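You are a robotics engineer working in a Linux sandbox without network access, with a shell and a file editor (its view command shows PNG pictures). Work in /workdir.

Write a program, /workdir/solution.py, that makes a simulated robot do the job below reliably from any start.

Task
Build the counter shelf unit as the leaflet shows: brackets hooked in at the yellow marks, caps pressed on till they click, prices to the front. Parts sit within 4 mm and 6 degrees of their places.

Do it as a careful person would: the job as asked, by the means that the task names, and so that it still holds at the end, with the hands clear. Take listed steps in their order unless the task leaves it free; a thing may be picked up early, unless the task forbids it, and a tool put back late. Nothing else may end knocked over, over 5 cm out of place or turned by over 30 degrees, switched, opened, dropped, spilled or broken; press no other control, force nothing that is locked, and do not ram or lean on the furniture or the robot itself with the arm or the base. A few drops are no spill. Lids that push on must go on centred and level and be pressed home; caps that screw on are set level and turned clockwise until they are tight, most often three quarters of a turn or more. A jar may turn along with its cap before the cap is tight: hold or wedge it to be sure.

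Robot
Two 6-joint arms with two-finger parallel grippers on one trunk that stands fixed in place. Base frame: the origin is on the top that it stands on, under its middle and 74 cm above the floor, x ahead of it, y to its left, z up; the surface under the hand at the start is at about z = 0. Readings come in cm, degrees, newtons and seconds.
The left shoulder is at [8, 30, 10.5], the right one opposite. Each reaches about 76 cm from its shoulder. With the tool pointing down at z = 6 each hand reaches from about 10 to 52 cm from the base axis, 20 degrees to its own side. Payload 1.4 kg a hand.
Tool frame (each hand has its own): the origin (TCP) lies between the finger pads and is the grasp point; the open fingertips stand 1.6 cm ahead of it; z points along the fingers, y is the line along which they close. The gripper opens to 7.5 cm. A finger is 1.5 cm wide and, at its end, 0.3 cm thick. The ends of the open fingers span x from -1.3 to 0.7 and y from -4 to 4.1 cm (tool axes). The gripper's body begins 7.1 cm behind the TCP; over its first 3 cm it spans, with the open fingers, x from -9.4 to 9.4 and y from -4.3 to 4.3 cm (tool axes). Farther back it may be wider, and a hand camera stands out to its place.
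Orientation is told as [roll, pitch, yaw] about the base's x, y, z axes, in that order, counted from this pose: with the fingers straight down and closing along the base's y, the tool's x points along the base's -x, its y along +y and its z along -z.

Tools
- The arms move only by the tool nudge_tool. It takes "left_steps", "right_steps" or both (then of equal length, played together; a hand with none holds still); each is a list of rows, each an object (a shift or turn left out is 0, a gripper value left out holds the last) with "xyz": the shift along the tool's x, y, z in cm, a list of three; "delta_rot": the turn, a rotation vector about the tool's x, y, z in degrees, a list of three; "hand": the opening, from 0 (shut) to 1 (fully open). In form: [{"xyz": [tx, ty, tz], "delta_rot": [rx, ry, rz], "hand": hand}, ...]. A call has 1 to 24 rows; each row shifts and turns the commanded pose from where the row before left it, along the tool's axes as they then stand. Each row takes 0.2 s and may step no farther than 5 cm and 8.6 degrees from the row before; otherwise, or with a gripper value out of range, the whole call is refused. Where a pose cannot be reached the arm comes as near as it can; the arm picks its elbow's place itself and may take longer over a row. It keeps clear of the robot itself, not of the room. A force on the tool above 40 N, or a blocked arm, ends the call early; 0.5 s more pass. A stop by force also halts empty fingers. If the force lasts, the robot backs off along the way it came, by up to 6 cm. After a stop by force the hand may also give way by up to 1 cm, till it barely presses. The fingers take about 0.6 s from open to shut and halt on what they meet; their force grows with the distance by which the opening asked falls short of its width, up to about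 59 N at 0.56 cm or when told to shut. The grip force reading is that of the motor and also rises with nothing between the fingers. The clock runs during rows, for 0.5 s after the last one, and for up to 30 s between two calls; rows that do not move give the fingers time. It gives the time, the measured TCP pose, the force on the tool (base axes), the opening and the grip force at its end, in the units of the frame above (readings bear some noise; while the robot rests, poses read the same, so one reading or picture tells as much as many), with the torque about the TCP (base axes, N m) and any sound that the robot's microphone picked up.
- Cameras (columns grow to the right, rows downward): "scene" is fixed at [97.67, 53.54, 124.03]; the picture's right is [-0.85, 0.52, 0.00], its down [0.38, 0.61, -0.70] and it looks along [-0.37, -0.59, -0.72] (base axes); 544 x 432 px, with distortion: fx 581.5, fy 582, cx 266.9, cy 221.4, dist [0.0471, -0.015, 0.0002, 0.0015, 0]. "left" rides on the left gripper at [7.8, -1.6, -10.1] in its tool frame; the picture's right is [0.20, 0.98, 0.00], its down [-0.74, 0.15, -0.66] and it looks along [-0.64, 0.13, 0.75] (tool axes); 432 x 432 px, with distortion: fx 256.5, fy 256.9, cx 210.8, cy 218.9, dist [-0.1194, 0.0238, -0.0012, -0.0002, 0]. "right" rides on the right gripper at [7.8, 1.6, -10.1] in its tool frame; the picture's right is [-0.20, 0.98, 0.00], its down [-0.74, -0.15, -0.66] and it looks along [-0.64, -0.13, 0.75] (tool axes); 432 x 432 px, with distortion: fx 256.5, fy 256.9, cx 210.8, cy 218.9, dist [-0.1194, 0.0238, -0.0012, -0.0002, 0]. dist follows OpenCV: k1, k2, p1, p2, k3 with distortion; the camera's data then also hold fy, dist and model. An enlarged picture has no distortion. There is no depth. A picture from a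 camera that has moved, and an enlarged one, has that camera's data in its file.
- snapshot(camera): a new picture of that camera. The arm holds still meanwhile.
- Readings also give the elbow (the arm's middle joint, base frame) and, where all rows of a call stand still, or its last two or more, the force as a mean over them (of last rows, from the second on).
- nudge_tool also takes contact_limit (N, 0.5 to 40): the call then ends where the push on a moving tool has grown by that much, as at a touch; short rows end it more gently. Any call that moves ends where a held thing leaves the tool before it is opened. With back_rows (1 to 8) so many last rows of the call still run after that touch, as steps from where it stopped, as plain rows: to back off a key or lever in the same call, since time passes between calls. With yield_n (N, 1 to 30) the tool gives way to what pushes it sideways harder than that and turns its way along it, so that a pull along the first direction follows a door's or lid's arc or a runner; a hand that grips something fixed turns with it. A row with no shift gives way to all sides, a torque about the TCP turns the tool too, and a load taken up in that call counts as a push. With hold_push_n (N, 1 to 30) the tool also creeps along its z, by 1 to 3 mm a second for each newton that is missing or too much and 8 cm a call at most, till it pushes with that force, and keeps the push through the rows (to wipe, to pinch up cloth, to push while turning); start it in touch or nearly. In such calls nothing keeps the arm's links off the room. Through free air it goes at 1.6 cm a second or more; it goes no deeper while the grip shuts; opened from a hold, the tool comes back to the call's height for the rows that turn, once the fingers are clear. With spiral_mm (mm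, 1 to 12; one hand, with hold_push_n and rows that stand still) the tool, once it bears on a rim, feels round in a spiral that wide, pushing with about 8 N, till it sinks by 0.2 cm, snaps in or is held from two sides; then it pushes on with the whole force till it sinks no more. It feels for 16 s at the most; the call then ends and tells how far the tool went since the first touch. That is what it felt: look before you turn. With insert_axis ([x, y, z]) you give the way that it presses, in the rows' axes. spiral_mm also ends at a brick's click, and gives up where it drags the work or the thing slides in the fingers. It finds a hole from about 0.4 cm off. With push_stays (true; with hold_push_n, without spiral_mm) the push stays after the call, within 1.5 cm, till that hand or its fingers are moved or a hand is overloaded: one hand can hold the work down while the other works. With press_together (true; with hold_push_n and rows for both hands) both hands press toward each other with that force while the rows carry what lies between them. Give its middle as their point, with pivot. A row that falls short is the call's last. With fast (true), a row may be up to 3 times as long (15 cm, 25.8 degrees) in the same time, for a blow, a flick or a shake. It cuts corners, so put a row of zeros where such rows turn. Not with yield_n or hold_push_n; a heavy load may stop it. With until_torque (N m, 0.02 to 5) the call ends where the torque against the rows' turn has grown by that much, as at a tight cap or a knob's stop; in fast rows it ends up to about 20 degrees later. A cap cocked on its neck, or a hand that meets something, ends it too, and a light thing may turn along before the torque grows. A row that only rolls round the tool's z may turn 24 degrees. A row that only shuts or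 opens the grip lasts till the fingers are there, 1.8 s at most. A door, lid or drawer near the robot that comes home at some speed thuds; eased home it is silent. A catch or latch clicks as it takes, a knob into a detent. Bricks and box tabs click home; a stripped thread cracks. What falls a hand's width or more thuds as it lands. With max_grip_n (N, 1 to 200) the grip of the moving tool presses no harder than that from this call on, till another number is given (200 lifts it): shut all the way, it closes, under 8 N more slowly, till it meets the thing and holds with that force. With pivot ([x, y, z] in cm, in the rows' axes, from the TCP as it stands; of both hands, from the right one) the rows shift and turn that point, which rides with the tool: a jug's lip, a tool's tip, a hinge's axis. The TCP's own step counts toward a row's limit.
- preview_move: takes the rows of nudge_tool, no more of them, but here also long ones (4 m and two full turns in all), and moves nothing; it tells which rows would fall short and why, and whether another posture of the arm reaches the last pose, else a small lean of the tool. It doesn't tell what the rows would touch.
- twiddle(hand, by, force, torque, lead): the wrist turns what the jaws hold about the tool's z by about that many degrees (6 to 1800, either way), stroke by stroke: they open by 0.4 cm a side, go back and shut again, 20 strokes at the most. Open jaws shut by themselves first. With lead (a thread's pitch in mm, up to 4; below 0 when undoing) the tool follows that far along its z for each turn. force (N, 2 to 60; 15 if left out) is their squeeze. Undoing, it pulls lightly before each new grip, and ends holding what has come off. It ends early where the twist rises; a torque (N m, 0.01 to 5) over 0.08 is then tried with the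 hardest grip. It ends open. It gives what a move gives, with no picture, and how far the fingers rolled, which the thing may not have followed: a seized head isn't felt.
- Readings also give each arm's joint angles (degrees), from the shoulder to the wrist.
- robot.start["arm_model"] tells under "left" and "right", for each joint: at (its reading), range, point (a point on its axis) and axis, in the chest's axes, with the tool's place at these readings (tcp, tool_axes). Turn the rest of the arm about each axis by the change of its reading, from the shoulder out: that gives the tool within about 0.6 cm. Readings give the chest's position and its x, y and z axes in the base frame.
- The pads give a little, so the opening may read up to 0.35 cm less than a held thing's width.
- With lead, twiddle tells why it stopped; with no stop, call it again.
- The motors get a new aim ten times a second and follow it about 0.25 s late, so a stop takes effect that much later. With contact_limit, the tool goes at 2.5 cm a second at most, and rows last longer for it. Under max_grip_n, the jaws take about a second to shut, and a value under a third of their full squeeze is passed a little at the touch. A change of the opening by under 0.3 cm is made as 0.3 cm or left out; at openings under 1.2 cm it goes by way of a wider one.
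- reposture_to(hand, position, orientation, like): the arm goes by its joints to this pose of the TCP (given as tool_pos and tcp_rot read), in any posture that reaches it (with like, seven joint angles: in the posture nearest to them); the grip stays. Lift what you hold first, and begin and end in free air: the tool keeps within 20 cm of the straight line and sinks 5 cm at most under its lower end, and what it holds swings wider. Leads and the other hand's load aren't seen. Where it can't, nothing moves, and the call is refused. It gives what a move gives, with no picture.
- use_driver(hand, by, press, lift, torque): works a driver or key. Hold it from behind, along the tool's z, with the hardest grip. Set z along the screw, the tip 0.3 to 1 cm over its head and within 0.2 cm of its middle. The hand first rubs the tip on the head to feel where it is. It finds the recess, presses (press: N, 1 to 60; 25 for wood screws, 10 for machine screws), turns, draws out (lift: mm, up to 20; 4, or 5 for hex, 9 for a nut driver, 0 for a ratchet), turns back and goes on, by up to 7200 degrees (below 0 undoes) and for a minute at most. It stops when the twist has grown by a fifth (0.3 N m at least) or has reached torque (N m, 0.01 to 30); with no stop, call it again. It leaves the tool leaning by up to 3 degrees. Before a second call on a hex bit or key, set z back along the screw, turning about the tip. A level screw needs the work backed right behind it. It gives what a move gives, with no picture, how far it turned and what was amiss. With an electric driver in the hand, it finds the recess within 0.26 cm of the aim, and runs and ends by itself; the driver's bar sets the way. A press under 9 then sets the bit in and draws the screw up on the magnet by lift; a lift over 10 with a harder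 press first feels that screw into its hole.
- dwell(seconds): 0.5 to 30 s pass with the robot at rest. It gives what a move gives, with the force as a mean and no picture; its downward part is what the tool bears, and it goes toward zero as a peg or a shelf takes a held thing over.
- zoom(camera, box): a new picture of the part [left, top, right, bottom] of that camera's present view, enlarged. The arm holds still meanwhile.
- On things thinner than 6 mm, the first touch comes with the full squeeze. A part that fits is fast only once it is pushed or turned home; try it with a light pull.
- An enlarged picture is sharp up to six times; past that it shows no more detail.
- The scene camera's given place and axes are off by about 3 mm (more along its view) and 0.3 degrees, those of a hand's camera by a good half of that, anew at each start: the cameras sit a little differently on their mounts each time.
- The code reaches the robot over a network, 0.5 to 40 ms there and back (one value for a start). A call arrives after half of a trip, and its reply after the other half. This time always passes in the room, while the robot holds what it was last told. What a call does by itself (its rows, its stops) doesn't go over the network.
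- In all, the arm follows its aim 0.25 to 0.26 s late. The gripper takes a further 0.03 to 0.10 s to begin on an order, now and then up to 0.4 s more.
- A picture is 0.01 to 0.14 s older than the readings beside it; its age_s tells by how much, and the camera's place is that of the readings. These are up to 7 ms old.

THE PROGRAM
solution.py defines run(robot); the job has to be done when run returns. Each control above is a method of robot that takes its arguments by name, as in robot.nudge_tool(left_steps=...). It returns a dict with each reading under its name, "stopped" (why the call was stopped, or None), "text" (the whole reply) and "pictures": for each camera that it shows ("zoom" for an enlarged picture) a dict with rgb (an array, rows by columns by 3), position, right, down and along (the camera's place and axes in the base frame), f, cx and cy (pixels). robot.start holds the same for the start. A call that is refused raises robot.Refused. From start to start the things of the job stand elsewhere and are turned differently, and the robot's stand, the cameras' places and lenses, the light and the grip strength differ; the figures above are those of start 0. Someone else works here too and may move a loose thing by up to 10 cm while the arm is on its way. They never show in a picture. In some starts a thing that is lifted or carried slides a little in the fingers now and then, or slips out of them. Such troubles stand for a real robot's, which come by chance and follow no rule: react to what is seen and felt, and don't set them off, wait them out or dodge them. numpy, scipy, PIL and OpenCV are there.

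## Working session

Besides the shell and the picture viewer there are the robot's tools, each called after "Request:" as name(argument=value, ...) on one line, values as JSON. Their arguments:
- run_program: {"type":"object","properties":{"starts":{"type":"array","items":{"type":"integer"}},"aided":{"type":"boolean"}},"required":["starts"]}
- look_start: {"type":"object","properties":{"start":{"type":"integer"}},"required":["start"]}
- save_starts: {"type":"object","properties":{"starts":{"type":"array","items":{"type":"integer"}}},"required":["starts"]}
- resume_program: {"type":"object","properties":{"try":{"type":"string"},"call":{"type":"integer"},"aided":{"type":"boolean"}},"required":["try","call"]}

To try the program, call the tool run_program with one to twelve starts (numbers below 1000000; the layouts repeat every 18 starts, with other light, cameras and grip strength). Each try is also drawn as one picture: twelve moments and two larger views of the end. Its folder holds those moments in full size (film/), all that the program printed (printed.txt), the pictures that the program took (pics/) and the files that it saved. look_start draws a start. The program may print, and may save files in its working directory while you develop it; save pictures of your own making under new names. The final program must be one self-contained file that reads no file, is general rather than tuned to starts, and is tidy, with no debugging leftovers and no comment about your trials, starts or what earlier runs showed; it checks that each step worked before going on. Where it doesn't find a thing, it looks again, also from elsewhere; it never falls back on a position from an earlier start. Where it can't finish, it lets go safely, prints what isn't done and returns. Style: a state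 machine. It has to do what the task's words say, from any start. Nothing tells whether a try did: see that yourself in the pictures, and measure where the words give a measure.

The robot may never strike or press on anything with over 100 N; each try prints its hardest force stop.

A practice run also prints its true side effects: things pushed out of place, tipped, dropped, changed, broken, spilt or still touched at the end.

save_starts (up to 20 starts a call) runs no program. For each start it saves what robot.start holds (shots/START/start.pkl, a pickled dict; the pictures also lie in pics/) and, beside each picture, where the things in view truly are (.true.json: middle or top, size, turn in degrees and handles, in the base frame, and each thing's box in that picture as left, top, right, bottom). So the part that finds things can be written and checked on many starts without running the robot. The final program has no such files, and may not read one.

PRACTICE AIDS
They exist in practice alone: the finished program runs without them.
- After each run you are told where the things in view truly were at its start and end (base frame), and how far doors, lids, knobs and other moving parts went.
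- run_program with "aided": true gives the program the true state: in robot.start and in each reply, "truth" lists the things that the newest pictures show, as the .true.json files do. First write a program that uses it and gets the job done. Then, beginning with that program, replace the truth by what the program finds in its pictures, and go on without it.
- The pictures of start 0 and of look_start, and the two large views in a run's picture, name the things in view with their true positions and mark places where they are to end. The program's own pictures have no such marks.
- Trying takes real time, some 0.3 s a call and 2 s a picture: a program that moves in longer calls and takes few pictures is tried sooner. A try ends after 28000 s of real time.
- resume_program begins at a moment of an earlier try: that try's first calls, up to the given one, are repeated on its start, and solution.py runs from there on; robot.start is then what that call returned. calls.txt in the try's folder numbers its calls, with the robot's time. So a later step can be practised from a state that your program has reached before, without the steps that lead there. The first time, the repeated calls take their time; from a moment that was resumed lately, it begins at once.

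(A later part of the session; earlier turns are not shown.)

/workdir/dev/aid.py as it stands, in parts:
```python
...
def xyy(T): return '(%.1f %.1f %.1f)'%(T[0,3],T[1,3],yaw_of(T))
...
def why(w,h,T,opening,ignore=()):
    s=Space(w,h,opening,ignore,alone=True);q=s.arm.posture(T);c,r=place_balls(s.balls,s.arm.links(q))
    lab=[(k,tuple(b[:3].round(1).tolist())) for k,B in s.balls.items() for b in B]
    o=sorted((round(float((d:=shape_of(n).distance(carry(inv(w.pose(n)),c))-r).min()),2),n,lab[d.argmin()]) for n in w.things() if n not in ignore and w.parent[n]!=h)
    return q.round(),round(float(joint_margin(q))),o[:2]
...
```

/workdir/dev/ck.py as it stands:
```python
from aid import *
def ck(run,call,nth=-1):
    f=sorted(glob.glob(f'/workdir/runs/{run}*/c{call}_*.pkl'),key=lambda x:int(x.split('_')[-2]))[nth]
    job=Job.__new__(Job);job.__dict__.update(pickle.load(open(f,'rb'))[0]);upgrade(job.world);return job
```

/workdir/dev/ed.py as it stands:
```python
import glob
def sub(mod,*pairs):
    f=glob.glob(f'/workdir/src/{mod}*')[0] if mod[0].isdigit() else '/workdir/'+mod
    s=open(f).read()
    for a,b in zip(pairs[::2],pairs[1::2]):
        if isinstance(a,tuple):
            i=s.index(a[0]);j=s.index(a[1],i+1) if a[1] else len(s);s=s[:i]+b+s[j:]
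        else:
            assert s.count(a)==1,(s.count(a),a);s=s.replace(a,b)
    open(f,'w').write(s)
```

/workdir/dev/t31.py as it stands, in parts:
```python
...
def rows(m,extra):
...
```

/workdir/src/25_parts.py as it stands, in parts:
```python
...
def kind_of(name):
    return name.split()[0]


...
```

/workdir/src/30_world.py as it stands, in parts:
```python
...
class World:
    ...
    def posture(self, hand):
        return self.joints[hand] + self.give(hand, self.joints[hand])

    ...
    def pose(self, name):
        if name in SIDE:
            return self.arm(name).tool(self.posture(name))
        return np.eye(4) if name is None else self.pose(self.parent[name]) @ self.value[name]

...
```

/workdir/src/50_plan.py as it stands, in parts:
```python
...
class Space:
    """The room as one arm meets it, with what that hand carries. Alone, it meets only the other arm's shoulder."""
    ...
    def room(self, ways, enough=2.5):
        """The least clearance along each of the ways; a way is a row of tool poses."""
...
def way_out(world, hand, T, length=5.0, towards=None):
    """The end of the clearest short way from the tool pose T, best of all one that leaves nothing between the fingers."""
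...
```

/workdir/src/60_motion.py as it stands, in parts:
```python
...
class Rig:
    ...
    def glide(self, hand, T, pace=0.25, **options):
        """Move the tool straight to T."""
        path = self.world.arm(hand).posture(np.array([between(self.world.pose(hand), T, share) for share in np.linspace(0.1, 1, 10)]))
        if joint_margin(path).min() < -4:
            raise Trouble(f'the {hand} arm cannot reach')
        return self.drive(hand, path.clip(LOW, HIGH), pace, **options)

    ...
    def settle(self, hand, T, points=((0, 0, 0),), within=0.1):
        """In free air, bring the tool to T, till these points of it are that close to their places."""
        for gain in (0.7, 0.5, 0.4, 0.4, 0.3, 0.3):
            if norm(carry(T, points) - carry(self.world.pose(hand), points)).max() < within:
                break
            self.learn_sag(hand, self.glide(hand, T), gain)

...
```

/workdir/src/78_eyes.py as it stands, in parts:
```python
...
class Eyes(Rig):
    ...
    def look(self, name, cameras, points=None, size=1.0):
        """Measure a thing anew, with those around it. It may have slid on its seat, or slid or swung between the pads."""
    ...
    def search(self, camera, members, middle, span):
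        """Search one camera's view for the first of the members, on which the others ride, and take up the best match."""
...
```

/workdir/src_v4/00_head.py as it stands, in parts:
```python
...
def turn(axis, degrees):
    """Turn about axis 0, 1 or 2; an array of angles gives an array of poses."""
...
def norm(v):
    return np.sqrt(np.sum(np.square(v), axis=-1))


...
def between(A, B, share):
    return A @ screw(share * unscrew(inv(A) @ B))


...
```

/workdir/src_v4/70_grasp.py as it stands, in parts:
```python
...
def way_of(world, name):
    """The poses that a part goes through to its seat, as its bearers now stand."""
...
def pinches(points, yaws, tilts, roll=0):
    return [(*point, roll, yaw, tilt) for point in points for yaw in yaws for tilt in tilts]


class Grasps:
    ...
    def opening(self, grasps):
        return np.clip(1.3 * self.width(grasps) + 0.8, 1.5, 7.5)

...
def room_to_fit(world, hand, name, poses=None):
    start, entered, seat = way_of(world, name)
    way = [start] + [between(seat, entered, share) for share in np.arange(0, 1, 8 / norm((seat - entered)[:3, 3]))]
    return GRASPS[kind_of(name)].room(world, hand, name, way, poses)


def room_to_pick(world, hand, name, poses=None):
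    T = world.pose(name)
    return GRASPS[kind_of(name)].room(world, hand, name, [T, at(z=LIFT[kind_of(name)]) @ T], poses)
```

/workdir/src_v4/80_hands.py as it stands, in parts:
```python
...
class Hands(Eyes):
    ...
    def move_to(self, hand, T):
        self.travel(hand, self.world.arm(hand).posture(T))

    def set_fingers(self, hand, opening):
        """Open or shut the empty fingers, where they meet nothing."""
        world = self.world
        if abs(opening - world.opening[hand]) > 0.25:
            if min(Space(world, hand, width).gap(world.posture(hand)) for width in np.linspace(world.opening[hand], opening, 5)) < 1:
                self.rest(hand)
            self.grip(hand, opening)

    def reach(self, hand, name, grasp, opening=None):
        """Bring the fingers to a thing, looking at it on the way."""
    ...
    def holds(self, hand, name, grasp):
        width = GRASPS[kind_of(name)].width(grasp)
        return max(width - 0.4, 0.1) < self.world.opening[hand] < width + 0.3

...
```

```bash
cd /workdir && cat > /tmp/e.py <<'E'
import sys;sys.path.insert(0,'/workdir/dev')
from ed import sub
sub('80',('    def reach(self','    def holds('),'''    def reach(self, hand, name, grasp, opening=None):
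        """Bring the fingers to a thing, looking at it on the way. They keep to the side that has more room."""
        world = self.world
        self.set_fingers(hand, GRASPS[kind_of(name)].opening(grasp) if opening is None else opening)
        aims = grasp @ np.array([at(y=side) for side in (0, -0.25, 0.25)])
        aim = aims[Space(world, hand, ignore=[name]).gap(world.arm(hand).posture(world.pose(name) @ aims), 0.7).argmax()]
        approach = inv(world.pose(name)) @ way_out(world, hand, world.pose(name) @ aim)
        self.move_to(hand, world.pose(name) @ approach)
        self.look(name, [hand, 'scene'], size=0.7)
        self.settle(hand, world.pose(name) @ between(aim, approach, 0.5), within=0.12)
        self.look(name, [hand], size=0.7)
        self.settle(hand, world.pose(name) @ between(aim, approach, 0.5), within=0.2)
        self.glide(hand, world.pose(name) @ aim)

''')
E
python /tmp/e.py
cat > dev/t38.py <<'E'
import glob,re
for d in sorted(glob.glob('/workdir/runs/05[67]*')):
    L=open(d+'/log.txt').read().split('\n');st=None;row=None;out=[]
    for l in L:
        if l.startswith('=='):
            p=l.split();st=p[2];first=True;t=int(re.search(r' t(\d+)',l)[1])
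            if st=='bring': tb=t
        if 'reach' in l and 'panel' in l and l.startswith('  reach'): row=l.split()[1][0]+' '+' '.join(re.findall(r'-?[\d.]+',l.split('[')[1])[i] for i in (1,5))
        if l.startswith('  see') and 'panel' in l and st in('bring','offer') and first and 'moved' in l:
            first=False;m=l.split('moved')[1].split()
            if st=='bring': out.append(f'| {row} b{float(m[0]):.0f}')
            else: out.append(f'o{float(m[0]):.0f}')
    print(d[-3:],*out)
E
python dev/t38.py
```

```text
112 | r -6. 40. b0 | r -6. 40. b-0 | r -6. 40. b-0 | r -6. 40. b-0 | r -6. 40. b0 | r -6. 40. b-0 | r -6. 40. b0 | r -6. 40. b-0 | r -6. 40. b-0
113 | r -6. 40. b-0 o2 | r -6. 40. b-0 | l -7.5 -60. b-0 | r 5. 40. b-1 o-0 | r -6.75 40. b-0 o-0 | r 2. 45. b0 o-0
114 | r -6. 40. b-0 o-0 | r -6.75 40. b-0 o-0 | r 2. 40. b0 o-3
115 | r -6. 40. b-0 o-0 | r -6.75 40. b0 o-0 | r 2. 45. b0 o0
116 | r -6. 40. b0 o0 | r -6.75 40. b-0 o0 | r 2. 45. b0 o0
117 | l -6. 40. b-0 o-0 | r -6.75 40. b0 o0 | l 2. 45. b-0 o0
118 | r -6. 40. b-0 o-0 | r -6.75 40. b-0 o-0 | r 2. 45. b-0 o-0
119 | r -6. 40. b-5 | l 8. 60. b-1 | r -6. 40. b0 | r -6. 40. b0 | r -6. 40. b-0 o-0 | r -6.75 40. b-0 o-0 | r 2. 45. b-0 o-1
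120 | r -6. 40. b-1 o0 | r -6.75 40. b-0 o0 | r 2. 45. b0 o0
121 | r -6. 40. b-0 o-0 | r -6.75 40. b-0 o0 | r 2. 45. b0 o-0
122
127 | r -6. 40. b0 | l 8. 60. b0 | r -6. 40. b0 o-0 | r -6.75 40. b-1 o-1 | r 2. 40. b-0 o-0
128 | r -6. 40. b0 o0 | r -6.75 40. b0 o-0 | r 2. 45. b1 o-0
129 | r -6. 40. b-0 o-0 | r -6.75 40. b-0 o3 | r -6.75 40. b-0 | l -7.5 -60. b0 | r 6. 40. b0 o4 | r 6. 40. b0 | l -7.5 -60. b-0 | r 6. 40. b0 o3 | r 6. 40. b0 | l -7.5 -60. b-0
131 | r -6. 40. b-0 o-0 | r -6.75 40. b0 o-0 | r 2. 45. b0 o-0
133 | r -6. 40. b-0 o-0 | r -6.75 40. b0 o-0 | r 2. 45. b-0 o-0
134 | r -6. 40. b0 o-0 | r -6. 40. b0 o0 | r -6.75 40. b0 o0 | r 2. 45. b0 o-0
135 | l -6. 40. b0 o0 | r -6.5 40. b0 o-0 | l 2. 45. b0 o-0
138 | r -6. 40. b-1 o0 | r -6.75 40. b-0 o0 | r 2. 45. b-0 o0
140 | r -6. 40. b-0 o-0 | l -6.75 40. b0 o0 | l 2. 40. b1 o0
141 | l -5.75 40. b0 o-0 | r -5.75 40. b-0 o3 | r -5.75 40. b0 | l -6.5 -60. b0 | r 8. 60. b0 | l -6.5 40. b1 o-0 | l 2. 45. b0 o-0
142 | r -6. 40. b-0 o-1 | r -6.75 40. b-0 o4 | r -6.75 40. b-0 | l -7.5 -60. b0 | r 6. 40. b-0 o-0 | r 2. 45. b0 o-0
143 | r -6. 40. b-0 o-0 | r -6.75 40. b0 o0 | r 2. 45. b-0 o-0
144 | r -6. 40. b-1 o2 | r -6. 40. b-0 | l -7.5 -60. b4 | r 5. 40. b0 o4 | r 5. 40. b-0 | l -7.5 -60. b1 | r 5. 40. b-0 o0 | r -6.25 40. b-0 o0 | r 2. 45. b-0 o-4
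```

```bash
cd /workdir && sed -n 60,80p dev/aid.py; cat > dev/t39.py <<'E'
from ck import *
for run,call in (('057_start129',441),('057_start141',349)):
    job=ck(run,call);w=job.world;n=job.todo[0];G=GRASPS['panel'];print(xyy(w.pose('base')))
    for h in SIDE:
        r=room_to_fit(w,h,n)[0];print(h)
        ys=[y for y in np.unique(G.rows[:,1]) if (r[G.rows[:,1]==y]>0).any()]
        print('      ',*['%4d'%t for t in range(-60,71,5) if (r[G.rows[:,5]==t]>-1).any()])
        for y in ys:
            print('%6.2f'%y,*['%4.1f'%r[(G.rows[:,1]==y)&(G.rows[:,5]==t)][0] if ((G.rows[:,1]==y)&(G.rows[:,5]==t)).any() else '   -' for t in range(-60,71,5) if (r[G.rows[:,5]==t]>-1).any()])
E
python dev/t39.py
```

```text
def built(st,upto,site=None):
    S={}
    for c in 'abcd': S.update(pickle.load(open(f'/workdir/tmp/site{c}.pkl','rb')))
    w=world(st);site=S[st][0] if site is None else site;sh=shifts_needed(w,site[None])[0];w.value['base']=site
    for (n,d),s in zip(ASIDE.items(),sh): w.value[n]=w.value[n]@at(*np.multiply(d,min(s,4)))
    for name in STEPS:
        if name==upto: break
        w.value[name],w.parent[name]=way_of(w,name)[-1],None
    return w
(13.5 -0.5 -2.0)
right
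         35   40   45   50   55   60   65
 -7.50 -5.1  0.6    -    -    -    -    -
 -7.25 -3.9  0.9    -    -    -    -    -
 -7.00 -3.4  1.0    -    -    -    -    -
 -6.75 -3.1  1.1    -    -    -    -    -
 -6.50 -2.8  0.9    -    -    -    -    -
 -6.25 -2.6  0.7    -    -    -    -    -
 -6.00 -2.4  0.5    -    -    -    -    -
 -5.75 -2.2  0.3    -    -    -    -    -
left
         35   40   45   50   55   60   65   70
 -7.50 -4.7  0.7    -    -    -    -    -    -
 -7.25 -4.8  0.9    -    -    -    -    -    -
 -7.00 -4.8  1.0    -    -    -    -    -    -
 -6.75 -4.9  1.1    -    -    -    -    -    -
 -6.50 -3.9  0.9    -    -    -    -    -    -
 -6.25 -3.4  0.7    -    -    -    -    -    -
 -6.00 -3.0  0.5    -    -    -    -    -    -
 -5.75 -2.7  0.3    -    -    -    -    -    -
(18.4 -0.8 1.7)
right
         40   45   50   55   60
 -6.50  0.0    -    -    -    -
 -6.25  0.1    -    -    -    -
 -6.00  0.1    -    -    -    -
 -5.75  0.1    -    -    -    -
left
         40   45   50   55   60   65   70
 -7.50  0.4    -    -    -    -    -    -
 -7.25  0.6    -    -    -    -    -    -
 -7.00  0.7    -    -    -    -    -    -
 -6.75  0.8    -    -    -    -    -    -
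 -6.50  0.9    -    -    -    -    -    -
 -6.25  0.7    -    -    -    -    -    -
 -6.00  0.5    -    -    -    -    -    -
 -5.75  0.3    -    -    -    -    -    -
```

```bash
cd /workdir && cat > dev/t39.py <<'E'
from ck import *
job=ck('057_start129',441);w=job.world;n=job.todo[0];G=GRASPS['panel'];W=way_of(w,n)
def g(y,t,z=5.7):
    T=turn(2,270)@turn(1,-t)@DOWN;T[:3,3]=0,y,z;return T@inv(PAD)
for y,t in ((-6.75,40),(-6.75,35),(-6.75,45),(-6.75,50),(-3,40),(0,40),(0,45),(3,45),(6,50),(8,60),(8,80),(9,90),(0,-60),(6,-60)):
    for tu in (0,180):
        T=turn(2,tu)@g(y,t)
        if (W[0]@T)[1,2]>0: print(y,t,tu,*[str(why(w,'right',P@T,1.5,[n])[:2]).replace('array','').replace(' ','')+str(why(w,'right',P@T,1.5,[n])[2][0]) for P in (W[0],W[2])],(W[0]@T)[:3,3].round(1))
E
python dev/t39.py
```

```text
-6.75 40 180 (([88.,10.,47.,84.,-1.,5.]),4)(-0.77, 'mount right', (1, (0.0, 0.0, 0.0))) (([89.,-7.,104.,44.,-1.,5.]),27)(-0.77, 'mount right', (1, (0.0, 0.0, 0.0))) [ 6.8  6.  33.7]
-6.75 35 180 (([88.,21.,27.,97.,-1.,5.]),-9)(-0.77, 'mount right', (1, (0.0, 0.0, 0.0))) (([88.,-3.,97.,51.,-1.,5.]),25)(-0.77, 'mount right', (1, (0.0, 0.0, 0.0))) [ 6.8  6.  33.7]
-6.75 45 180 (([88.,3.,59.,74.,-1.,5.]),12)(-0.77, 'mount right', (1, (0.0, 0.0, 0.0))) (([89.,-11.,110.,37.,-1.,5.]),29)(-0.77, 'mount right', (1, (0.0, 0.0, 0.0))) [ 6.8  5.9 33.6]
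-6.75 50 180 (([88.,-3.,69.,65.,-1.,5.]),16)(-0.77, 'mount right', (1, (0.0, 0.0, 0.0))) (([89.,-15.,116.,30.,-1.,5.]),31)(-0.77, 'mount right', (1, (0.0, 0.0, 0.0))) [ 6.8  5.8 33.6]
-3 40 180 (([88.,1.,57.,82.,-1.,5.]),6)(-0.77, 'mount right', (1, (0.0, 0.0, 0.0))) (([89.,-15.,110.,45.,-1.,5.]),29)(-0.77, 'mount right', (1, (0.0, 0.0, 0.0))) [ 6.6  2.2 33.7]
0 40 180 (([88.,-5.,63.,83.,-1.,5.]),5)(-0.77, 'mount right', (1, (0.0, 0.0, 0.0))) (([89.,-22.,115.,48.,-1.,5.]),31)(-0.77, 'mount right', (1, (0.0, 0.0, 0.0))) [ 6.5 -0.8 33.7]
0 45 180 (([88.,-11.,71.,75.,-1.,5.]),13)(-0.77, 'mount right', (1, (0.0, 0.0, 0.0))) (([89.,-26.,120.,42.,-0.,6.]),33)(-0.77, 'mount right', (1, (0.0, 0.0, 0.0))) [ 6.5 -0.8 33.6]
3 45 180 (([88.,-16.,75.,77.,-1.,5.]),11)(-0.77, 'mount right', (1, (0.0, 0.0, 0.0))) (([89.,-33.,123.,46.,-0.,6.]),34)(-0.85, 'upright 1', (6, (0.2, 0.5, -11.6))) [ 6.4 -3.8 33.6]
6 50 180 (([89.,-26.,84.,73.,-0.,5.]),15)(-0.77, 'mount right', (1, (0.0, 0.0, 0.0))) (([90.,-45.,130.,45.,0.,6.]),32)(-2.08, 'upright 1', (6, (-3.0, -1.1, -7.6))) [ 6.3 -6.9 33.6]
8 60 180 (([90.,-39.,96.,64.,0.,6.]),19)(-0.77, 'mount right', (1, (0.0, 0.0, 0.0))) (([91.,-59.,139.,41.,2.,6.]),18)(-0.85, 'upright 1', (6, (-5.7, -1.1, -7.6))) [ 6.2 -9.  33.4]
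8 80 180 (([92.,-58.,118.,40.,3.,6.]),8)(-0.78, 'mount right', (1, (0.0, 0.0, 0.0))) (([94.,-82.,156.,27.,5.,6.]),6)(-1.67, 'leaflet', (1, (0.0, 1.0, 26.4))) [ 6.2 -9.1 33.2]
9 90 180 (([96.,-68.,129.,30.,7.,5.]),2)(-0.78, 'mount right', (1, (0.0, 0.0, 0.0))) (([99.,-98.,163.,25.,11.,5.]),-10)(-1.71, 'leaflet', (2, (-3.5, 0.0, 0.5))) [  6.2 -10.2  33. ]
0 -60 0 (([90.,-44.,119.,45.,0.,-174.]),-56)(-0.77, 'mount right', (1, (0.0, 0.0, 0.0))) (([90.,-55.,157.,18.,1.,-174.]),-56)(-3.27, 'upright 1', (4, (0.0, 0.0, 6.0))) [ 6.5 -1.1 33.3]
6 -60 0 (([89.,-32.,116.,37.,-0.,-175.]),-57)(-0.77, 'mount right', (1, (0.0, 0.0, 0.0))) (([89.,-34.,152.,3.,0.,-174.]),-56)(-3.64, 'upright 1', (4, (0.0, 0.0, -0.5))) [ 6.7  4.9 33.3]
```

```bash
cd /workdir && cat > dev/t39.py <<'E'
from ck import *
def g(y,t,z=5.7):
    T=turn(2,270)@turn(1,-t)@DOWN;T[:3,3]=0,y,z;return T@inv(PAD)
ts=(36,38,40,42,44,45,46);ys=np.arange(-7.5,-5.4,.5)
for run in ('057_start129','057_start141','057_start144'):
  for f in sorted(glob.glob(f'/workdir/runs/{run}/c*_pick.pkl'),key=lambda x:int(x.split('_')[-2])):
    job=ck(run,int(f.split('/c')[-1].split('_')[0]));w=job.world;n=job.todo[0];G=GRASPS['panel']
    if n not in('panel 1','panel 2'): continue
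    print(run,n,xyy(w.pose('base')),xyy(w.pose('rack')))
    P=np.array([g(y,t,5.8) for y in ys for t in ts])
    R=[room_to_fit(w,h,n,P)[0].reshape(len(ys),-1) for h in SIDE]
    K=[np.max([room_to_pick(w,h,m,P)[0] for m in job.todo if 'panel' in m],0).reshape(len(ys),-1) for h in SIDE]
    for i,y in enumerate(ys): print('%5.2f'%y,*[' '.join('%4.1f'%v for v in r[i])+' |' for r in R+[k[:,2::2] for k in K]])
E
python dev/t39.py
```

```text
057_start129 panel 1 (13.5 -0.6 -2.0) (47.1 -14.0 5.5)
-7.50 -3.0 -0.7 -1.0 -0.6 -0.2 -0.1  0.1 | -4.4 -1.2 -0.9 -0.6 -0.2 -0.0  0.1 |  1.9  1.9  1.8 | -2.9 -2.9 -2.9 |
-7.00 -2.4 -0.4 -0.5 -0.1  0.2  0.4  0.6 | -3.8 -0.8 -0.5 -0.1  0.3  0.4  0.6 |  1.9  1.9  1.8 | -2.9 -2.9 -2.9 |
-6.50 -2.0 -0.2 -0.0  0.4  0.7  0.7  0.4 | -2.7 -0.5 -0.0  0.4  0.7  0.7  0.3 |  1.9  1.9  1.8 | -2.9 -2.9 -2.9 |
-6.00 -1.7 -0.0  0.5  0.4  0.3  0.3  0.1 | -2.2 -0.2  0.5  0.4  0.3  0.2  0.1 |  1.9  1.9  1.8 | -2.9 -2.9 -2.9 |
-5.50 -1.5  0.1  0.1  0.0 -0.1 -0.1 -0.1 | -1.8 -0.0  0.1 -0.0 -0.1 -0.1 -0.1 |  1.9  1.9  1.8 | -2.9 -2.9 -2.9 |
057_start129 panel 2 (13.5 -0.5 -2.0) (47.2 -14.0 5.5)
-7.50 -2.9 -0.6  0.7  1.0  1.3  1.4  1.5 | -4.5 -1.0  0.7  1.0  1.3  1.4  1.5 |  2.0  1.9  1.9 | -2.9 -2.9 -2.9 |
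-7.00 -2.3 -0.3  1.1  1.2  1.2  1.1  1.1 | -3.4 -0.6  1.1  1.2  1.1  1.1  1.1 |  2.0  1.9  1.9 | -2.9 -2.9 -2.9 |
-6.50 -1.9 -0.1  0.9  0.8  0.7  0.7  0.6 | -2.5 -0.4  0.9  0.8  0.7  0.7  0.6 |  2.0  1.9  1.9 | -2.9 -2.9 -2.9 |
-6.00 -1.6  0.0  0.5  0.4  0.3  0.3  0.2 | -2.0 -0.1  0.5  0.4  0.3  0.3  0.2 |  2.0  1.9  1.9 | -2.9 -2.9 -2.9 |
-5.50 -1.4  0.2  0.1  0.0 -0.1 -0.1 -0.1 | -1.7  0.1  0.1 -0.0 -0.1 -0.1 -0.1 |  2.0  1.9  1.9 | -2.9 -2.9 -2.9 |
057_start141 panel 1 (18.3 -0.8 1.7) (47.1 0.5 2.5)
-7.50 -4.8 -2.2 -0.5 -0.6 -0.2 -0.0  0.2 | -4.1 -3.7 -0.9 -0.6 -0.2 -0.0  0.2 |  1.4  1.9  1.9 | -2.5  0.5  0.2 |
-7.00 -4.1 -2.0 -0.3 -0.1  0.3  0.5  0.6 | -4.3 -2.1 -0.5 -0.1  0.3  0.5  0.6 |  1.4  1.9  1.9 | -2.5  0.5  0.2 |
-6.50 -3.6 -1.8 -0.2  0.4  0.7  0.7  0.6 | -4.5 -1.4  0.0  0.4  0.7  0.7  0.4 |  1.7  1.9  1.9 | -2.5  0.5  0.2 |
-6.00 -3.3 -1.6 -0.1  0.4  0.3  0.3  0.3 | -4.6 -1.0  0.5  0.4  0.3  0.3  0.2 |  2.0  1.9  1.9 |  0.1  0.5  0.2 |
-5.50 -3.0 -1.4 -0.0  0.0 -0.0 -0.1 -0.1 | -3.2 -0.7  0.1  0.0 -0.1 -0.1 -0.1 |  2.0  1.9  1.9 |  0.8  0.5  0.2 |
057_start141 panel 2 (18.4 -0.8 1.7) (47.0 0.5 2.6)
-7.50 -4.6 -2.1 -0.4  1.0  1.3  1.4  1.5 | -4.2 -2.8  0.2  1.0  1.3  1.4  1.5 |  1.9  1.9  1.9 | -2.6 -2.6 -2.6 |
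-7.00 -4.0 -1.9 -0.3  1.2  1.2  1.1  1.1 | -4.4 -1.8  0.5  1.3  1.2  1.1  1.1 |  1.9  1.9  1.9 | -2.6 -2.6 -2.6 |
-6.50 -3.5 -1.7 -0.1  0.8  0.7  0.7  0.6 | -4.5 -1.3  0.8  0.8  0.7  0.7  0.6 |  1.9  1.9  1.9 | -2.6 -2.6 -2.6 |
-6.00 -3.2 -1.5 -0.0  0.4  0.3  0.3  0.2 | -3.9 -0.9  0.5  0.4  0.3  0.3  0.2 |  1.9  1.9  1.9 | -2.6 -2.6  0.2 |
-5.50 -3.0 -1.4  0.0  0.0 -0.1 -0.1 -0.1 | -2.9 -0.6  0.1  0.0 -0.1 -0.1 -0.1 |  1.9  1.9  1.9 | -2.6 -2.6  0.2 |
057_start144 panel 1 (18.7 -0.7 -2.3) (51.9 -9.4 4.2)
-7.50 -5.3 -1.9 -0.9 -0.5 -0.1  0.1  0.2 | -4.0 -2.0 -0.9 -0.6 -0.3 -0.1  0.1 |  1.9  1.9  1.9 | -2.7 -2.7 -2.7 |
-7.00 -4.2 -1.5 -0.4 -0.0  0.4  0.6  0.6 | -4.2 -1.3 -0.5 -0.1  0.2  0.4  0.6 |  1.9  1.9  1.9 | -2.7 -2.7 -2.7 |
-6.50 -3.4 -1.3  0.1  0.5  0.7  0.6  0.4 | -4.4 -0.9 -0.0  0.3  0.7  0.7  0.5 |  1.9  1.9  1.9 | -2.7 -2.7 -2.7 |
-6.00 -2.9 -1.0  0.4  0.3  0.3  0.2  0.2 | -3.1 -0.5  0.5  0.4  0.4  0.3  0.3 |  1.9  1.9  1.9 | -2.7 -2.7 -2.7 |
-5.50 -2.6 -0.8  0.1 -0.0 -0.1 -0.1 -0.1 | -2.4 -0.3  0.2  0.1 -0.0 -0.0 -0.1 |  1.9  1.9  1.9 | -2.7 -2.7 -2.7 |
057_start144 panel 2 (18.7 -0.8 -2.3) (52.0 -9.5 4.4)
-7.50 -5.4 -1.7  0.2  1.0  1.3  1.4  1.5 | -4.0 -2.2  0.5  1.0  1.3  1.4  1.5 |  2.0  1.9  1.9 | -2.7 -2.7 -2.7 |
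-7.00 -3.8 -1.4  0.4  1.2  1.1  1.1  1.1 | -4.2 -1.4  0.8  1.2  1.1  1.1  1.1 |  2.0  1.9  1.9 | -2.7 -2.7 -2.7 |
-6.50 -3.2 -1.1  0.5  0.8  0.7  0.7  0.6 | -4.3 -0.9  0.9  0.8  0.7  0.7  0.6 |  2.0  1.9  1.9 | -2.7 -2.7 -2.7 |
-6.00 -2.7 -0.9  0.5  0.4  0.3  0.2  0.2 | -3.3 -0.6  0.5  0.4  0.3  0.2  0.2 |  2.0  1.9  1.9 | -2.7 -2.7 -2.7 |
-5.50 -2.4 -0.7  0.1 -0.0 -0.1 -0.1 -0.1 | -2.5 -0.3  0.1 -0.0 -0.1 -0.1 -0.1 |  2.0  1.9  1.9 | -2.7 -2.7 -2.7 |
```

```bash
cd /workdir && cat > /tmp/e.py <<'E'
import sys;sys.path.insert(0,'/workdir/dev')
from ed import sub
sub('70',"((0, 0, 5.7), pinches([(0, y, 5.7) for y in np.r_[-7.5:-5.5:0.25, -5:9]], (270,), range(-60, 71, 5)))","((0, 0, 5.9), pinches([(0, y, 5.9) for y in np.r_[-7.5:-5.5:0.25, -5:9]], (270,), np.arange(-60, 71, 7.5)))")
E
python /tmp/e.py
cat > dev/t38.py <<'E'
import glob,re,collections,sys
C=collections.defaultdict(collections.Counter)
for d in sorted(glob.glob('/workdir/runs/%s*'%sys.argv[1])):
    L=open(d+'/log.txt').read().split('\n');st=None;seq=[]
    for l in L:
        if l.startswith('=='):
            p=l.split();st=p[2];name=' '.join(p[3:5]).strip("[]'")
            if st=='pick': seq=[]
            if st=='enter' and seq: C[name][' > '.join(seq)]+=1;seq=[]
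        if l.startswith('  reach') and st in('pick','hand_over'):
            r=[float(v) for v in l.split('[')[1].split(']')[0].split()];k=name.split()[0]
            seq.append(l.split()[1][0]+','.join('%g'%r[i] for i in dict(upright=(2,4,5),panel=(1,5),cap=(5,),bracket=(0,2,3,4,5),shelf=(1,4,5),rail=(1,4,5))[k]))
for n,c in C.items():
    if n.split()[0] in sys.argv[2:]: print(n,'  |  '.join(f'{k} x{v}' if v>1 else k for k,v in c.most_common()))
E
python dev/t38.py '05[67]' shelf rail upright; ./lg 057_start138 | grep -n "shelf 1" | tail -32 | tr -d "[]'" | sed 's/  */ /g' | cut -c1-150
```

```text
upright 1 l14,270,70 x21  |  l18,270,50 x3
upright 2 l18,270,50 x17  |  l18,270,60 x3  |  r18,90,50  |  l10,270,80 > r18,90,50  |  r18,90,60
shelf 1 r-6,270,0 > l4,270,65 x5  |  r4,90,5 x4  |  r-4,270,-5 > l6,270,65 x4  |  r-4,270,0 > l6,270,65 x2  |  r8,90,10  |  r-8,270,35 > l8,270,65  |  r6,90,10  |  r-8,270,15 > l6,270,65  |  r-6,270,-5 > l4,270,65  |  r8,90,-30 > l-4,270,15
rail 1 l0,270,45 x10  |  l0,270,10 x3  |  l0,270,20 x2  |  l2,270,55 x2  |  l0,270,15 x2  |  l2,270,15  |  l0,270,35
shelf 2 r-4,270,10 > l8,270,65 x4  |  r-2,270,-10 > l6,270,65 x2  |  r-6,270,10 > l6,270,65 x2  |  r-4,270,0 > l6,270,65 x2  |  r-6,270,25 > l8,270,65 x2  |  r-6,270,0 > l4,270,65  |  r-2,270,-15 > l4,270,65  |  r-6,270,20 > l8,270,65  |  r-8,270,35 > l8,270,65  |  r-4,270,-5 > l6,270,65
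rail 2 l0,270,35 x5  |  l0,270,45 x3  |  r-4,270,10 > l8,270,65 x2  |  l2,270,45  |  l0,270,40  |  r8,270,55 > l-8,270,-50 > r6,90,35  |  l4,270,45  |  r-2,270,25 > l8,90,-50
415:Truth 856 shelf 1 in None off by -27.3 -16.7 93.7 at 76.2, 19.2, -72.3 tilt 0
416: search 858 scene shelf 1 99 45 NONE
417: search 862 scene shelf 1 99 47 NONE
418: search 864 left shelf 1 100 68 NONE
419: search 868 scene shelf 1 99 45 NONE
420: search 875 left shelf 1 96 65 48 34 48 64 76 (60.3 -8.2 90.0)
421:== 875 pick shelf 1 t1311 cpu252
422: search 883 scene shelf 1 99 82 59 78 62 44 69 (47.1 -10.4 -87.0)
423:Truth 883 shelf 1 in None off by -29.1 -29.6 73.1 at 76.2, 19.2, -72.3 tilt 0
424: reach right shelf 1 4.98 -4. 1.4 0. 270. -5. -34. 40. 73. 72. 2. -35.
425: see 890 shelf 1 92/96 moved -0.23 -0.48 -0.10 -0.04 -0.03 0.02
427: see 897 shelf 1 94/94 moved 0.02 -0.26 0.15 0.01 0.01 -0.02
431:== 900 bring shelf 1 t1342 cpu259
432: see 902 shelf 1 88/96 91/95 92/96 87/96 moved -0.34 -0.77 -0.17 0.02 -0.32 -0.00
433:== 902 hand_over shelf 1 t1342 cpu261
434: reach left shelf 1 4.98 6. 1.4 0. 270. 65. -62. -11. 113. 24. -28. 46.
435: see 908 shelf 1 96/92 moved 0.07 0.58 0.19 -0.00 0.03 -0.03
436: see 911 shelf 1 95/96 moved -0.01 0.10 -0.03 0.00 0.03 0.01
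439:== 915 bring shelf 1 t1367 cpu265
440: see 917 shelf 1 97/92 moved 0.04 -0.35 -0.47 -0.09 0.02 -0.00
441:== 917 offer shelf 1 t1367 cpu266
442: see 926 shelf 1 97/91 moved -0.19 -0.30 0.26 0.01 0.04 -0.03
443: see 931 shelf 1 93/91 moved -0.15 0.00 0.19 0.11 0.03 0.04
445: see 940 shelf 1 94/91 moved 0.01 -0.02 -0.15 -0.08 -0.02 0.01
446: see 944 shelf 1 93/92 moved -0.01 -0.06 -0.08 -0.03 -0.00 -0.02
447:== 944 enter shelf 1 t1397 cpu273
452: see 951 shelf 1 94/91 moved 0.00 0.27 -0.05 -0.02 0.03 0.03
453:== 951 seat shelf 1 t1404 cpu274
456: see 956 shelf 1 94/90 moved 0.08 0.01 0.02 0.01 0.01 0.00
457:== 956 release shelf 1 t1408 cpu276
458:== 958 inspect shelf 1 t1413 cpu276
459: see 961 shelf 1 94/89 moved 0.03 0.99 0.09 0.00 0.02 0.06
```

```bash
cd /workdir && ./lr 057_start138 760 857 150 | head -50; ./lg 057_start138 | grep -E "search|^== [0-9]+ (clear|back|move)" | sed -n 1,30p | cut -c1-110
```

```text
== 763 bring bracket 2 t1149 cpu225
 see 765 bracket 2 99/98 moved -0.02 -0.98 -0.25 0.20 0.04 -0.26
== 765 offer bracket 2 t1149 cpu226
 see 774 bracket 2 94/89 moved 0.03 0.67 -0.33 0.03 0.23 -0.01
 see 780 bracket 2 95/91 moved 0.23 0.22 0.03 0.05 0.02 0.02
== 780 enter bracket 2 t1168 cpu229
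 adv 781 F0.0 part 1.07 -0.00 0.99 | -0.2 0.1 -0.1
 adv 782 F0.0 part 0.39 0.02 1.03 | 0.1 0.1 0.1
 adv 783 F0.0 part -0.04 -0.04 0.78 | -0.6 -0.8 -0.1
 see 786 bracket 2 96/96 moved -0.02 0.00 0.09 0.01 0.01 0.01
== 786 seat bracket 2 t1173 cpu230
 adv 787 F0.0 part 0.01 -0.01 0.25 | -0.5 -0.7 -0.2
 adv 788 F0.0 part 0.04 -0.04 0.08 | -0.4 -0.4 -0.0
 sea 789 F3.0 part 0.05 -0.03 0.04 | -0.3 -0.4 0.0
 sea 790 F6.0 part 0.06 0.02 -0.06 | 0.0 -0.3 -0.1
 sea 791 F0.0 part -0.00 -0.02 0.06 | -0.2 -0.1 -0.0
 see 794 bracket 2 95/96 moved -0.11 0.02 -0.03 0.05 0.01 0.02
== 794 release bracket 2 t1181 cpu230
== 796 inspect bracket 2 t1186 cpu230
 see 799 bracket 2 98/95 moved -0.25 1.79 0.32 0.21 -0.03 0.05
== 799 pick shelf 1 t1186 cpu231
 reach right shelf 1 4.98 8. 1.4 0. 90. 10. -66. 32. 82. 71. 8. 113.
 see 807 shelf 1 98/94 moved -0.17 -0.22 -0.16 0.06 0.07 0.05
 see 810 shelf 1 91/95 moved 0.08 0.23 0.46 -0.10 0.09 0.01
 gl 811 reach r err -0.04 0.05 0.01 | 0.25 0.09 -0.05 F 0. -0. 0. 
 grip 812 right 0.27 53.9
 gl 813 pick r err -0.08 0.05 0.07 | 0.07 0.55 0.05 F 1. -1. -2. 
== 813 bring shelf 1 t1214 cpu236
 see 815 shelf 1 93/91 moved 0.50 0.00 -0.11 0.10 -0.02 -0.21
== 815 offer shelf 1 t1214 cpu237
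 see 825 shelf 1 93/91 moved 6.48 -1.04 -0.58 -0.02 0.35 -0.97
offer: the shelf 1 has shifted in the hand
== 825 recover shelf 1 t1239 cpu240
== 825 bring shelf 1 t1239 cpu240
 see 827 shelf 1 95/91 moved 0.03 0.09 0.13 0.01 0.03 -0.03
== 827 hand_over shelf 1 t1239 cpu241
 reach left shelf 1 4.98 -6. 1.4 0. 270. -50. -16. 15. 144. -73. 23. -98.
 see 838 shelf 1 96/97 moved -0.20 -0.21 0.58 0.26 -0.29 -0.04
 see 840 shelf 1 94/97 moved -0.47 -0.09 -0.05 -0.00 0.02 -0.02
 gl 841 reach l err -0.58 -0.48 -0.03 | 0.18 -0.49 -1.67 F -2. -0. -1. 
 grip 842 left 0.21 53.8
 gl 843 relax r err -0.06 0.03 -0.33 | -0.61 0.57 -0.12 F 0. 0. -2. 
 ! 844 stopped in row 2 (left hand): the held thing left the tool; the commanded pose is now the measured one 
 ! 845 None heard: thud, thud
hand_over: the right arm stopped: stopped in row 2 (left hand): the held thing left the tool; the commanded pose is now the measured one
== 845 recover shelf 1 t1280 cpu244
 search 856 scene shelf 1 99 48 NONE
Truth 856 shelf 1 in None off by -27.3 -16.7 93.7 at 76.2, 19.2, -72.3 tilt 0
 search 858 scene shelf 1 99 45 NONE
 search 862 scene shelf 1 99 47 NONE
  search 6 scene rack 93 (30.8 -10.3 0.4)
  search 8 scene base 97 99 (22.4 -36.8 0.3)
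  search 10 scene tray 98 98 (35.7 -37.1 0.3)
  search 15 scene board 98 98 66 77 99 (31.4 -66.0 90.3)
  search 17 scene cap 1 98 98 (38.6 -25.9 86.1)
  search 21 scene cap 2 98 98 69 51 (42.7 -30.6 168.0)
  search 25 scene leaflet 98 99 60 99 (10.2 -69.3 5.3)
== 71 clear_way ['upright 1'] t141 cpu60
== 98 clear_way ['upright 1'] t182 cpu64
== 98 move_base ['upright 1'] t182 cpu64
== 115 clear_way ['upright 1'] t215 cpu70
== 115 move_base ['upright 1'] t215 cpu70
== 127 clear_way ['upright 1'] t241 cpu75
== 127 move_base ['upright 1'] t241 cpu75
== 157 move_base ['upright 1'] t288 cpu81
== 175 move_base ['upright 1'] t312 cpu84
== 175 back_up ['upright 1'] t312 cpu84
== 226 back_up ['upright 1'] t380 cpu89
== 264 back_up ['upright 1'] t424 cpu95
  search 388 scene board 96 99 76 85 (31.6 -65.5 89.9)
  search 390 scene cap 1 96 98 (38.9 -25.3 127.0)
  search 511 scene cap 2 96 98 50 59 (43.0 -30.0 168.0)
  search 856 scene shelf 1 99 48 NONE
  search 858 scene shelf 1 99 45 NONE
  search 862 scene shelf 1 99 47 NONE
  search 864 left shelf 1 100 68 NONE
  search 868 scene shelf 1 99 45 NONE
  search 875 left shelf 1 96 65 48 34 48 64 76 (60.3 -8.2 90.0)
  search 883 scene shelf 1 99 82 59 78 62 44 69 (47.1 -10.4 -87.0)
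  search 1158 scene shelf 2 96 68 67 72 74 86 61 55 (46.3 -3.5 -86.8)
```

```bash
cd /workdir && cat > dev/t39.py <<'E'
import glob,re,collections,sys,numpy as np
C=collections.defaultdict(list)
for d in sorted(glob.glob('/workdir/runs/%s*'%sys.argv[1])):
    L=open(d+'/log.txt').read().split('\n')
    for i,l in enumerate(L):
        if l.startswith('=='): p=l.split();st=p[2];name=p[3].strip("[]'")
        if l.startswith('   gl') and ' reach ' in l:
            e=np.linalg.norm([float(v) for v in l.split('err')[1].split()[:3]]);bad='did not get' in ' '.join(L[i:i+4])
            C[st+(' '+name if st in('pick','hand_over','retake') else '')].append((round(e,2),bad))
for k,v in C.items():
    v.sort();print(k,len(v),'med',v[len(v)//2][0],' '.join('%.2f%s'%(e,'*'*b) for e,b in v if e>.3 or b))
E
python dev/t39.py '05[567]'
```

```text
clear_way 28 med 0.14 0.38
move_base 47 med 0.11 0.48 0.54 0.54
back_up 62 med 0.12 0.36
pick upright 48 med 0.17 0.31 0.44 0.48 0.64
pick panel 67 med 0.17 0.35 0.36 0.51 2.13*
hand_over panel 21 med 0.16 0.32
pick cap 43 med 0.13 0.39 0.47 0.48
pick bracket 83 med 0.14 0.31 0.33 0.35 0.42
hand_over bracket 79 med 0.17 0.31 0.31 0.32 0.37 0.37 0.39 0.39 0.52
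pick shelf 44 med 0.21 0.32 0.40 0.45 0.46 0.59 0.73 0.77 0.78 0.88 2.16* 2.63* 2.80* 3.69*
pick rail 71 med 0.74 0.32 0.35 0.36 0.37 0.39 0.40 0.40 0.40 0.41 0.42 0.43 0.46 0.54 0.73 0.74 0.85 1.00* 1.01* 1.02* 1.04* 1.04* 1.04* 1.05* 1.05* 1.06* 1.06* 1.07* 1.08* 1.09* 1.09* 1.10* 1.10* 1.12* 1.12* 1.13* 1.13* 1.15* 1.16* 1.16* 1.17* 1.17* 1.17* 1.18* 1.20* 1.20* 1.20* 1.25* 1.27* 1.27* 1.40*
hand_over shelf 33 med 0.14 0.48 0.51 0.75
hand_over rail 5 med 0.16 
return_rack 15 med 0.17 0.34 0.45 0.93
retake panel 2 med 0.14 
retake bracket 4 med 0.15 
hand_over upright 1 med 0.13 
```

```bash
cd /workdir && cat > dev/t40.py <<'E'
import glob,re,collections,sys,numpy as np
for d in sorted(glob.glob('/workdir/runs/%s*'%sys.argv[1])):
    L=open(d+'/log.txt').read().split('\n')
    for i,l in enumerate(L):
        if l.startswith('=='): p=l.split();st=p[2];name=p[3].strip("[]'")
        if l.startswith('  reach'): r=re.sub(r'\.? +',' ',l.replace('[','').replace(']',' |'))
        if l.startswith('   gl') and ' reach ' in l:
            e=np.linalg.norm([float(v) for v in l.split('err')[1].split()[:3]])
            if e>.5 and name!='rail': print(d[-12:],st,r[6:],' '.join(l.replace('[','').replace(']','').split()[1:]).replace('reach ',''),L[i+1].split()[3:4])
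E
python dev/t40.py '05[567]'
```

```text
056_start114 pick  right panel 3 0 2 5.7 0 270 40 | 20 6 119 14 10 9 | 407 r err 0.21 0.06 0.46 | 0.30 -0.38 -0.41 F 0. -0. 1. ['0.22']
056_start115 pick  right shelf 2 4.98 -4 1.4 0 270 10 | -42 48 57 67 -8 -41 | 917 r err 0.03 -0.23 0.69 | -0.53 -0.38 -0.04 F -0. -0. 0. ['0.24']
056_start115 return_rack  left rack 6 8.17 3.3 0 0 30 | -33 47 61 48 -15 -33 | 1165 l err 0.35 -0.15 0.85 | -0.78 -1.00 0.14 F 0. -0. 0. ['4.95']
056_start117 pick  right shelf 1 4.98 -8 1.4 0 270 0 | -12 42 69 71 -0 -14 | 833 r err 1.21 0.57 1.69 | 0.14 -3.59 0.19 F 1. 2. 9. ['0.0']
056_start121 move_base  left base -6.24 11.5 3.7 0 270 50 | -73 36 87 5 12 12 | 85 l err 0.12 -0.03 0.53 | -0.37 -0.15 -0.16 F 0. 1. -1. ['4.49']
056_start121 hand_over  left bracket 2 8 0 -0.8 0 0 -20 | -38 51 53 29 42 -89 | 632 l err -0.02 0.03 0.52 | -0.14 -0.21 0.04 F 0. -0. 0. ['0.26']
056_start121 pick  right shelf 2 4.98 -6 1.4 0 270 20 | -47 53 48 65 -13 -46 | 955 r err 0.18 -0.13 0.55 | -0.36 -0.53 0.03 F -2. 2. -0. ['0.26']
056_start122 pick  left upright 1 0 0 14 0 270 70 | -0 26 83 58 71 76 | 180 l err 0.23 0.12 -0.59 | -0.56 1.22 -0.08 F 0. -0. 1. ['2.59']
056_start127 pick  right shelf 2 4.98 -8 1.4 0 270 35 | -45 53 52 47 -23 -39 | 957 r err -0.00 -0.19 0.75 | -0.62 -0.60 -0.30 F -2. 1. -0. ['0.23']
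057_start128 pick  right panel 1 0 -6 5.7 0 270 40 | 36 38 73 34 21 28 | 358 r err 0.20 0.64 2.02 | 1.38 -2.23 0.17 F -1. 1. 5. ['0.0']
057_start128 hand_over  left shelf 1 4.98 4 1.4 0 270 65 | -42 36 99 -43 33 27 | 787 l err -0.05 -0.01 -0.51 | 0.33 0.41 -0.51 F 0. 1. -0. ['0.28']
057_start138 hand_over  left shelf 1 4.98 -6 1.4 0 270 -50 | -16 15 144 -73 23 -98 | 841 l err -0.58 -0.48 -0.03 | 0.18 -0.49 -1.67 F -2. -0. -1. ['0.21']
057_start144 move_base  left base -6.24 4 3.7 0 270 50 | -70 60 44 26 15 13 | 103 l err 0.07 0.04 0.53 | -0.39 -0.26 -0.04 F -1. 3. -0. ['4.49']
057_start144 pick  right shelf 1 4.98 8 1.4 0 90 -30 | -67 30 98 41 -27 115 | 872 r err 0.27 -0.11 0.72 | -0.31 -0.86 -0.14 F 1. 0. 2. ['0.26']
057_start144 pick  right shelf 2 4.98 -4 1.4 0 270 5 | -29 52 54 73 -2 -29 | 1161 r err -0.53 0.86 2.61 | 0.09 -0.02 -0.15 F 1. 1. 14. ['0.0']
057_start144 pick  right shelf 2 4.98 -6 1.4 0 270 10 | -32 56 45 72 -3 -23 | 1193 r err -1.83 0.92 1.65 | 0.87 3.25 -0.43 F -3. 4. 10. ['0.0']
057_start144 pick  right shelf 2 4.98 -4 1.4 0 270 10 | -33 52 53 69 -3 -23 | 1218 r err -1.15 0.78 3.42 | 0.14 0.55 -0.20 F -2. 3. 15. ['0.0']
057_start144 pick  right shelf 2 4.98 -4 1.4 0 270 10 | -37 50 56 67 -2 -18 | 1247 r err -0.01 -0.03 0.88 | -0.42 -0.58 -0.23 F 0. 0. 0. ['0.26']
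```

```bash
cd /workdir && ./lr 056_start117 815 835 | head -8; ./lr 057_start128 343 359 | head -7; ./lr 057_start144 1145 1220 | grep -v "^==" | head -24; ls runs/057_start144 | grep -E "^v11[5-6]"; ls runs/056_start117 | grep -E "^v8[23]"; ls runs/057_start128 | grep -E "^v35"
```

```text
== 816 inspect bracket 2 t1184 cpu153
 see 819 bracket 2 96/90 moved -0.24 1.13 0.88 0.18 -0.23 0.12
== 819 pick shelf 1 t1184 cpu153
 reach right shelf 1 4.98 -8. 1.4 0. 270. 0. -12. 42. 69. 71. -0. -14.
 see 825 shelf 1 90/93 moved -0.34 -0.49 0.07 0.01 -0.01 -0.17
 see 832 shelf 1 93/92 moved 0.07 -0.49 0.14 -0.10 -0.00 -0.01
 gl 833 reach r err 1.21 0.57 1.69 | 0.14 -3.59 0.19 F 1. 2. 9. 
 grip 834 right 0.0 40.7
== 343 pick panel 1 t559 cpu134
 reach right panel 1 0. -6. 5.7 0. 270. 40. 36. 38. 73. 34. 21. 28.
 see 350 panel 1 97/99 moved 0.10 -0.05 0.37 -0.01 -0.05 -0.00
 see 357 panel 1 58/98 97/99 moved -0.38 -1.85 0.27 -0.07 -0.07 0.00
 gl 358 reach r err 0.20 0.64 2.02 | 1.38 -2.23 0.17 F -1. 1. 5. 
 grip 359 right 0.0 38.2
pick: the right hand did not get the panel 1
 reach right shelf 2 4.98 -4. 1.4 0. 270. 5. -29. 52. 54. 73. -2. -29.
 see 1153 shelf 2 69/94 82/93 69/94 72/92 moved 1.25 1.78 0.84 0.08 -0.02 -0.03
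 see 1160 shelf 2 72/92 76/95 70/91 68/91 moved -0.36 -3.25 0.57 -1.12 0.40 0.49
Truth 1160 shelf 2 in None off by -1.5 -0.1 -1. at 41.7, -59.2, 2.3 tilt 0
 gl 1161 reach r err -0.53 0.86 2.61 | 0.09 -0.02 -0.15 F 1. 1. 14. 
 grip 1162 right 0.0 43.9
pick: the right hand did not get the shelf 2
 search 1172 scene shelf 2 95 67 78 74 75 (39.5 -61.2 80.8)
Truth 1172 shelf 2 in None off by -1.3 -0.3 -1.5 at 40.8, -60.9, 2.3 tilt 0
 search 1176 scene shelf 2 96 82 75 77 (39.8 -61.0 81.3)
 search 1181 scene shelf 2 94 79 77 55 (39.9 -60.1 80.7)
Truth 1181 shelf 2 in None off by -0.9 0.8 -1.5 at 40.8, -60.9, 2.3 tilt 0
 reach right shelf 2 4.98 -6. 1.4 0. 270. 10. -32. 56. 45. 72. -3. -23.
 see 1185 shelf 2 69/93 71/94 70/93 69/93 moved 0.95 0.07 0.32 -0.05 -0.00 0.21
 see 1192 shelf 2 64/96 92/98 moved -1.51 -0.68 0.23 -0.77 -1.11 1.25
 gl 1193 reach r err -1.83 0.92 1.65 | 0.87 3.25 -0.43 F -3. 4. 10. 
 grip 1194 right 0.0 45.0
pick: the right hand did not get the shelf 2
 gl 1195 relax r err -0.08 -0.05 0.09 | -0.21 -0.14 0.02 F 1. -0. 8. 
 search 1205 scene shelf 2 96 84 79 72 66 (40.4 -60.4 79.4)
Truth 1206 shelf 2 in None off by -0.9 0.9 -1.5 at 41.3, -61.3, 2.3 tilt 0
 reach right shelf 2 4.98 -4. 1.4 0. 270. 10. -33. 52. 53. 69. -3. -23.
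 see 1210 shelf 2 69/96 71/96 69/96 70/96 moved 1.04 -0.16 1.38 -0.16 0.01 0.24
 see 1217 shelf 2 64/94 84/94 75/94 89/91 moved 1.20 -0.76 0.36 -0.85 -0.96 -0.43
v1153.jpg
v1160.jpg
v825.jpg
v832.jpg
v350.jpg
v357.jpg
```

```bash
cd /workdir && ./v 056_start117 825 832 && cp tmp/a.png tmp/b.png && ./v 057_start128 350 357 && python -c "
from PIL import Image
a=Image.open('tmp/b.png');b=Image.open('tmp/a.png');W=Image.new('RGB',(max(a.width,b.width),a.height+b.height));W.paste(a,(0,0));W.paste(b,(0,a.height));s=(1.2e6/W.width/W.height)**.5;W.resize((int(W.width*s),int(W.height*s))).save('tmp/a.png')"; grep -E "^ *(82[3-9]|83[0-3])[ .:]" runs/056_start117/calls.txt | cut -c1-150
```

```text
823 1198.3 s nudge_tool
824 1198.3 s zoom
825 1198.3 s zoom
826 1201.1 s nudge_tool
827 1202.2 s nudge_tool
828 1203.4 s nudge_tool
829 1204.5 s nudge_tool
830 1205.6 s nudge_tool
831 1206.7 s nudge_tool
832 1206.7 s zoom
833 1208.7 s nudge_tool
```

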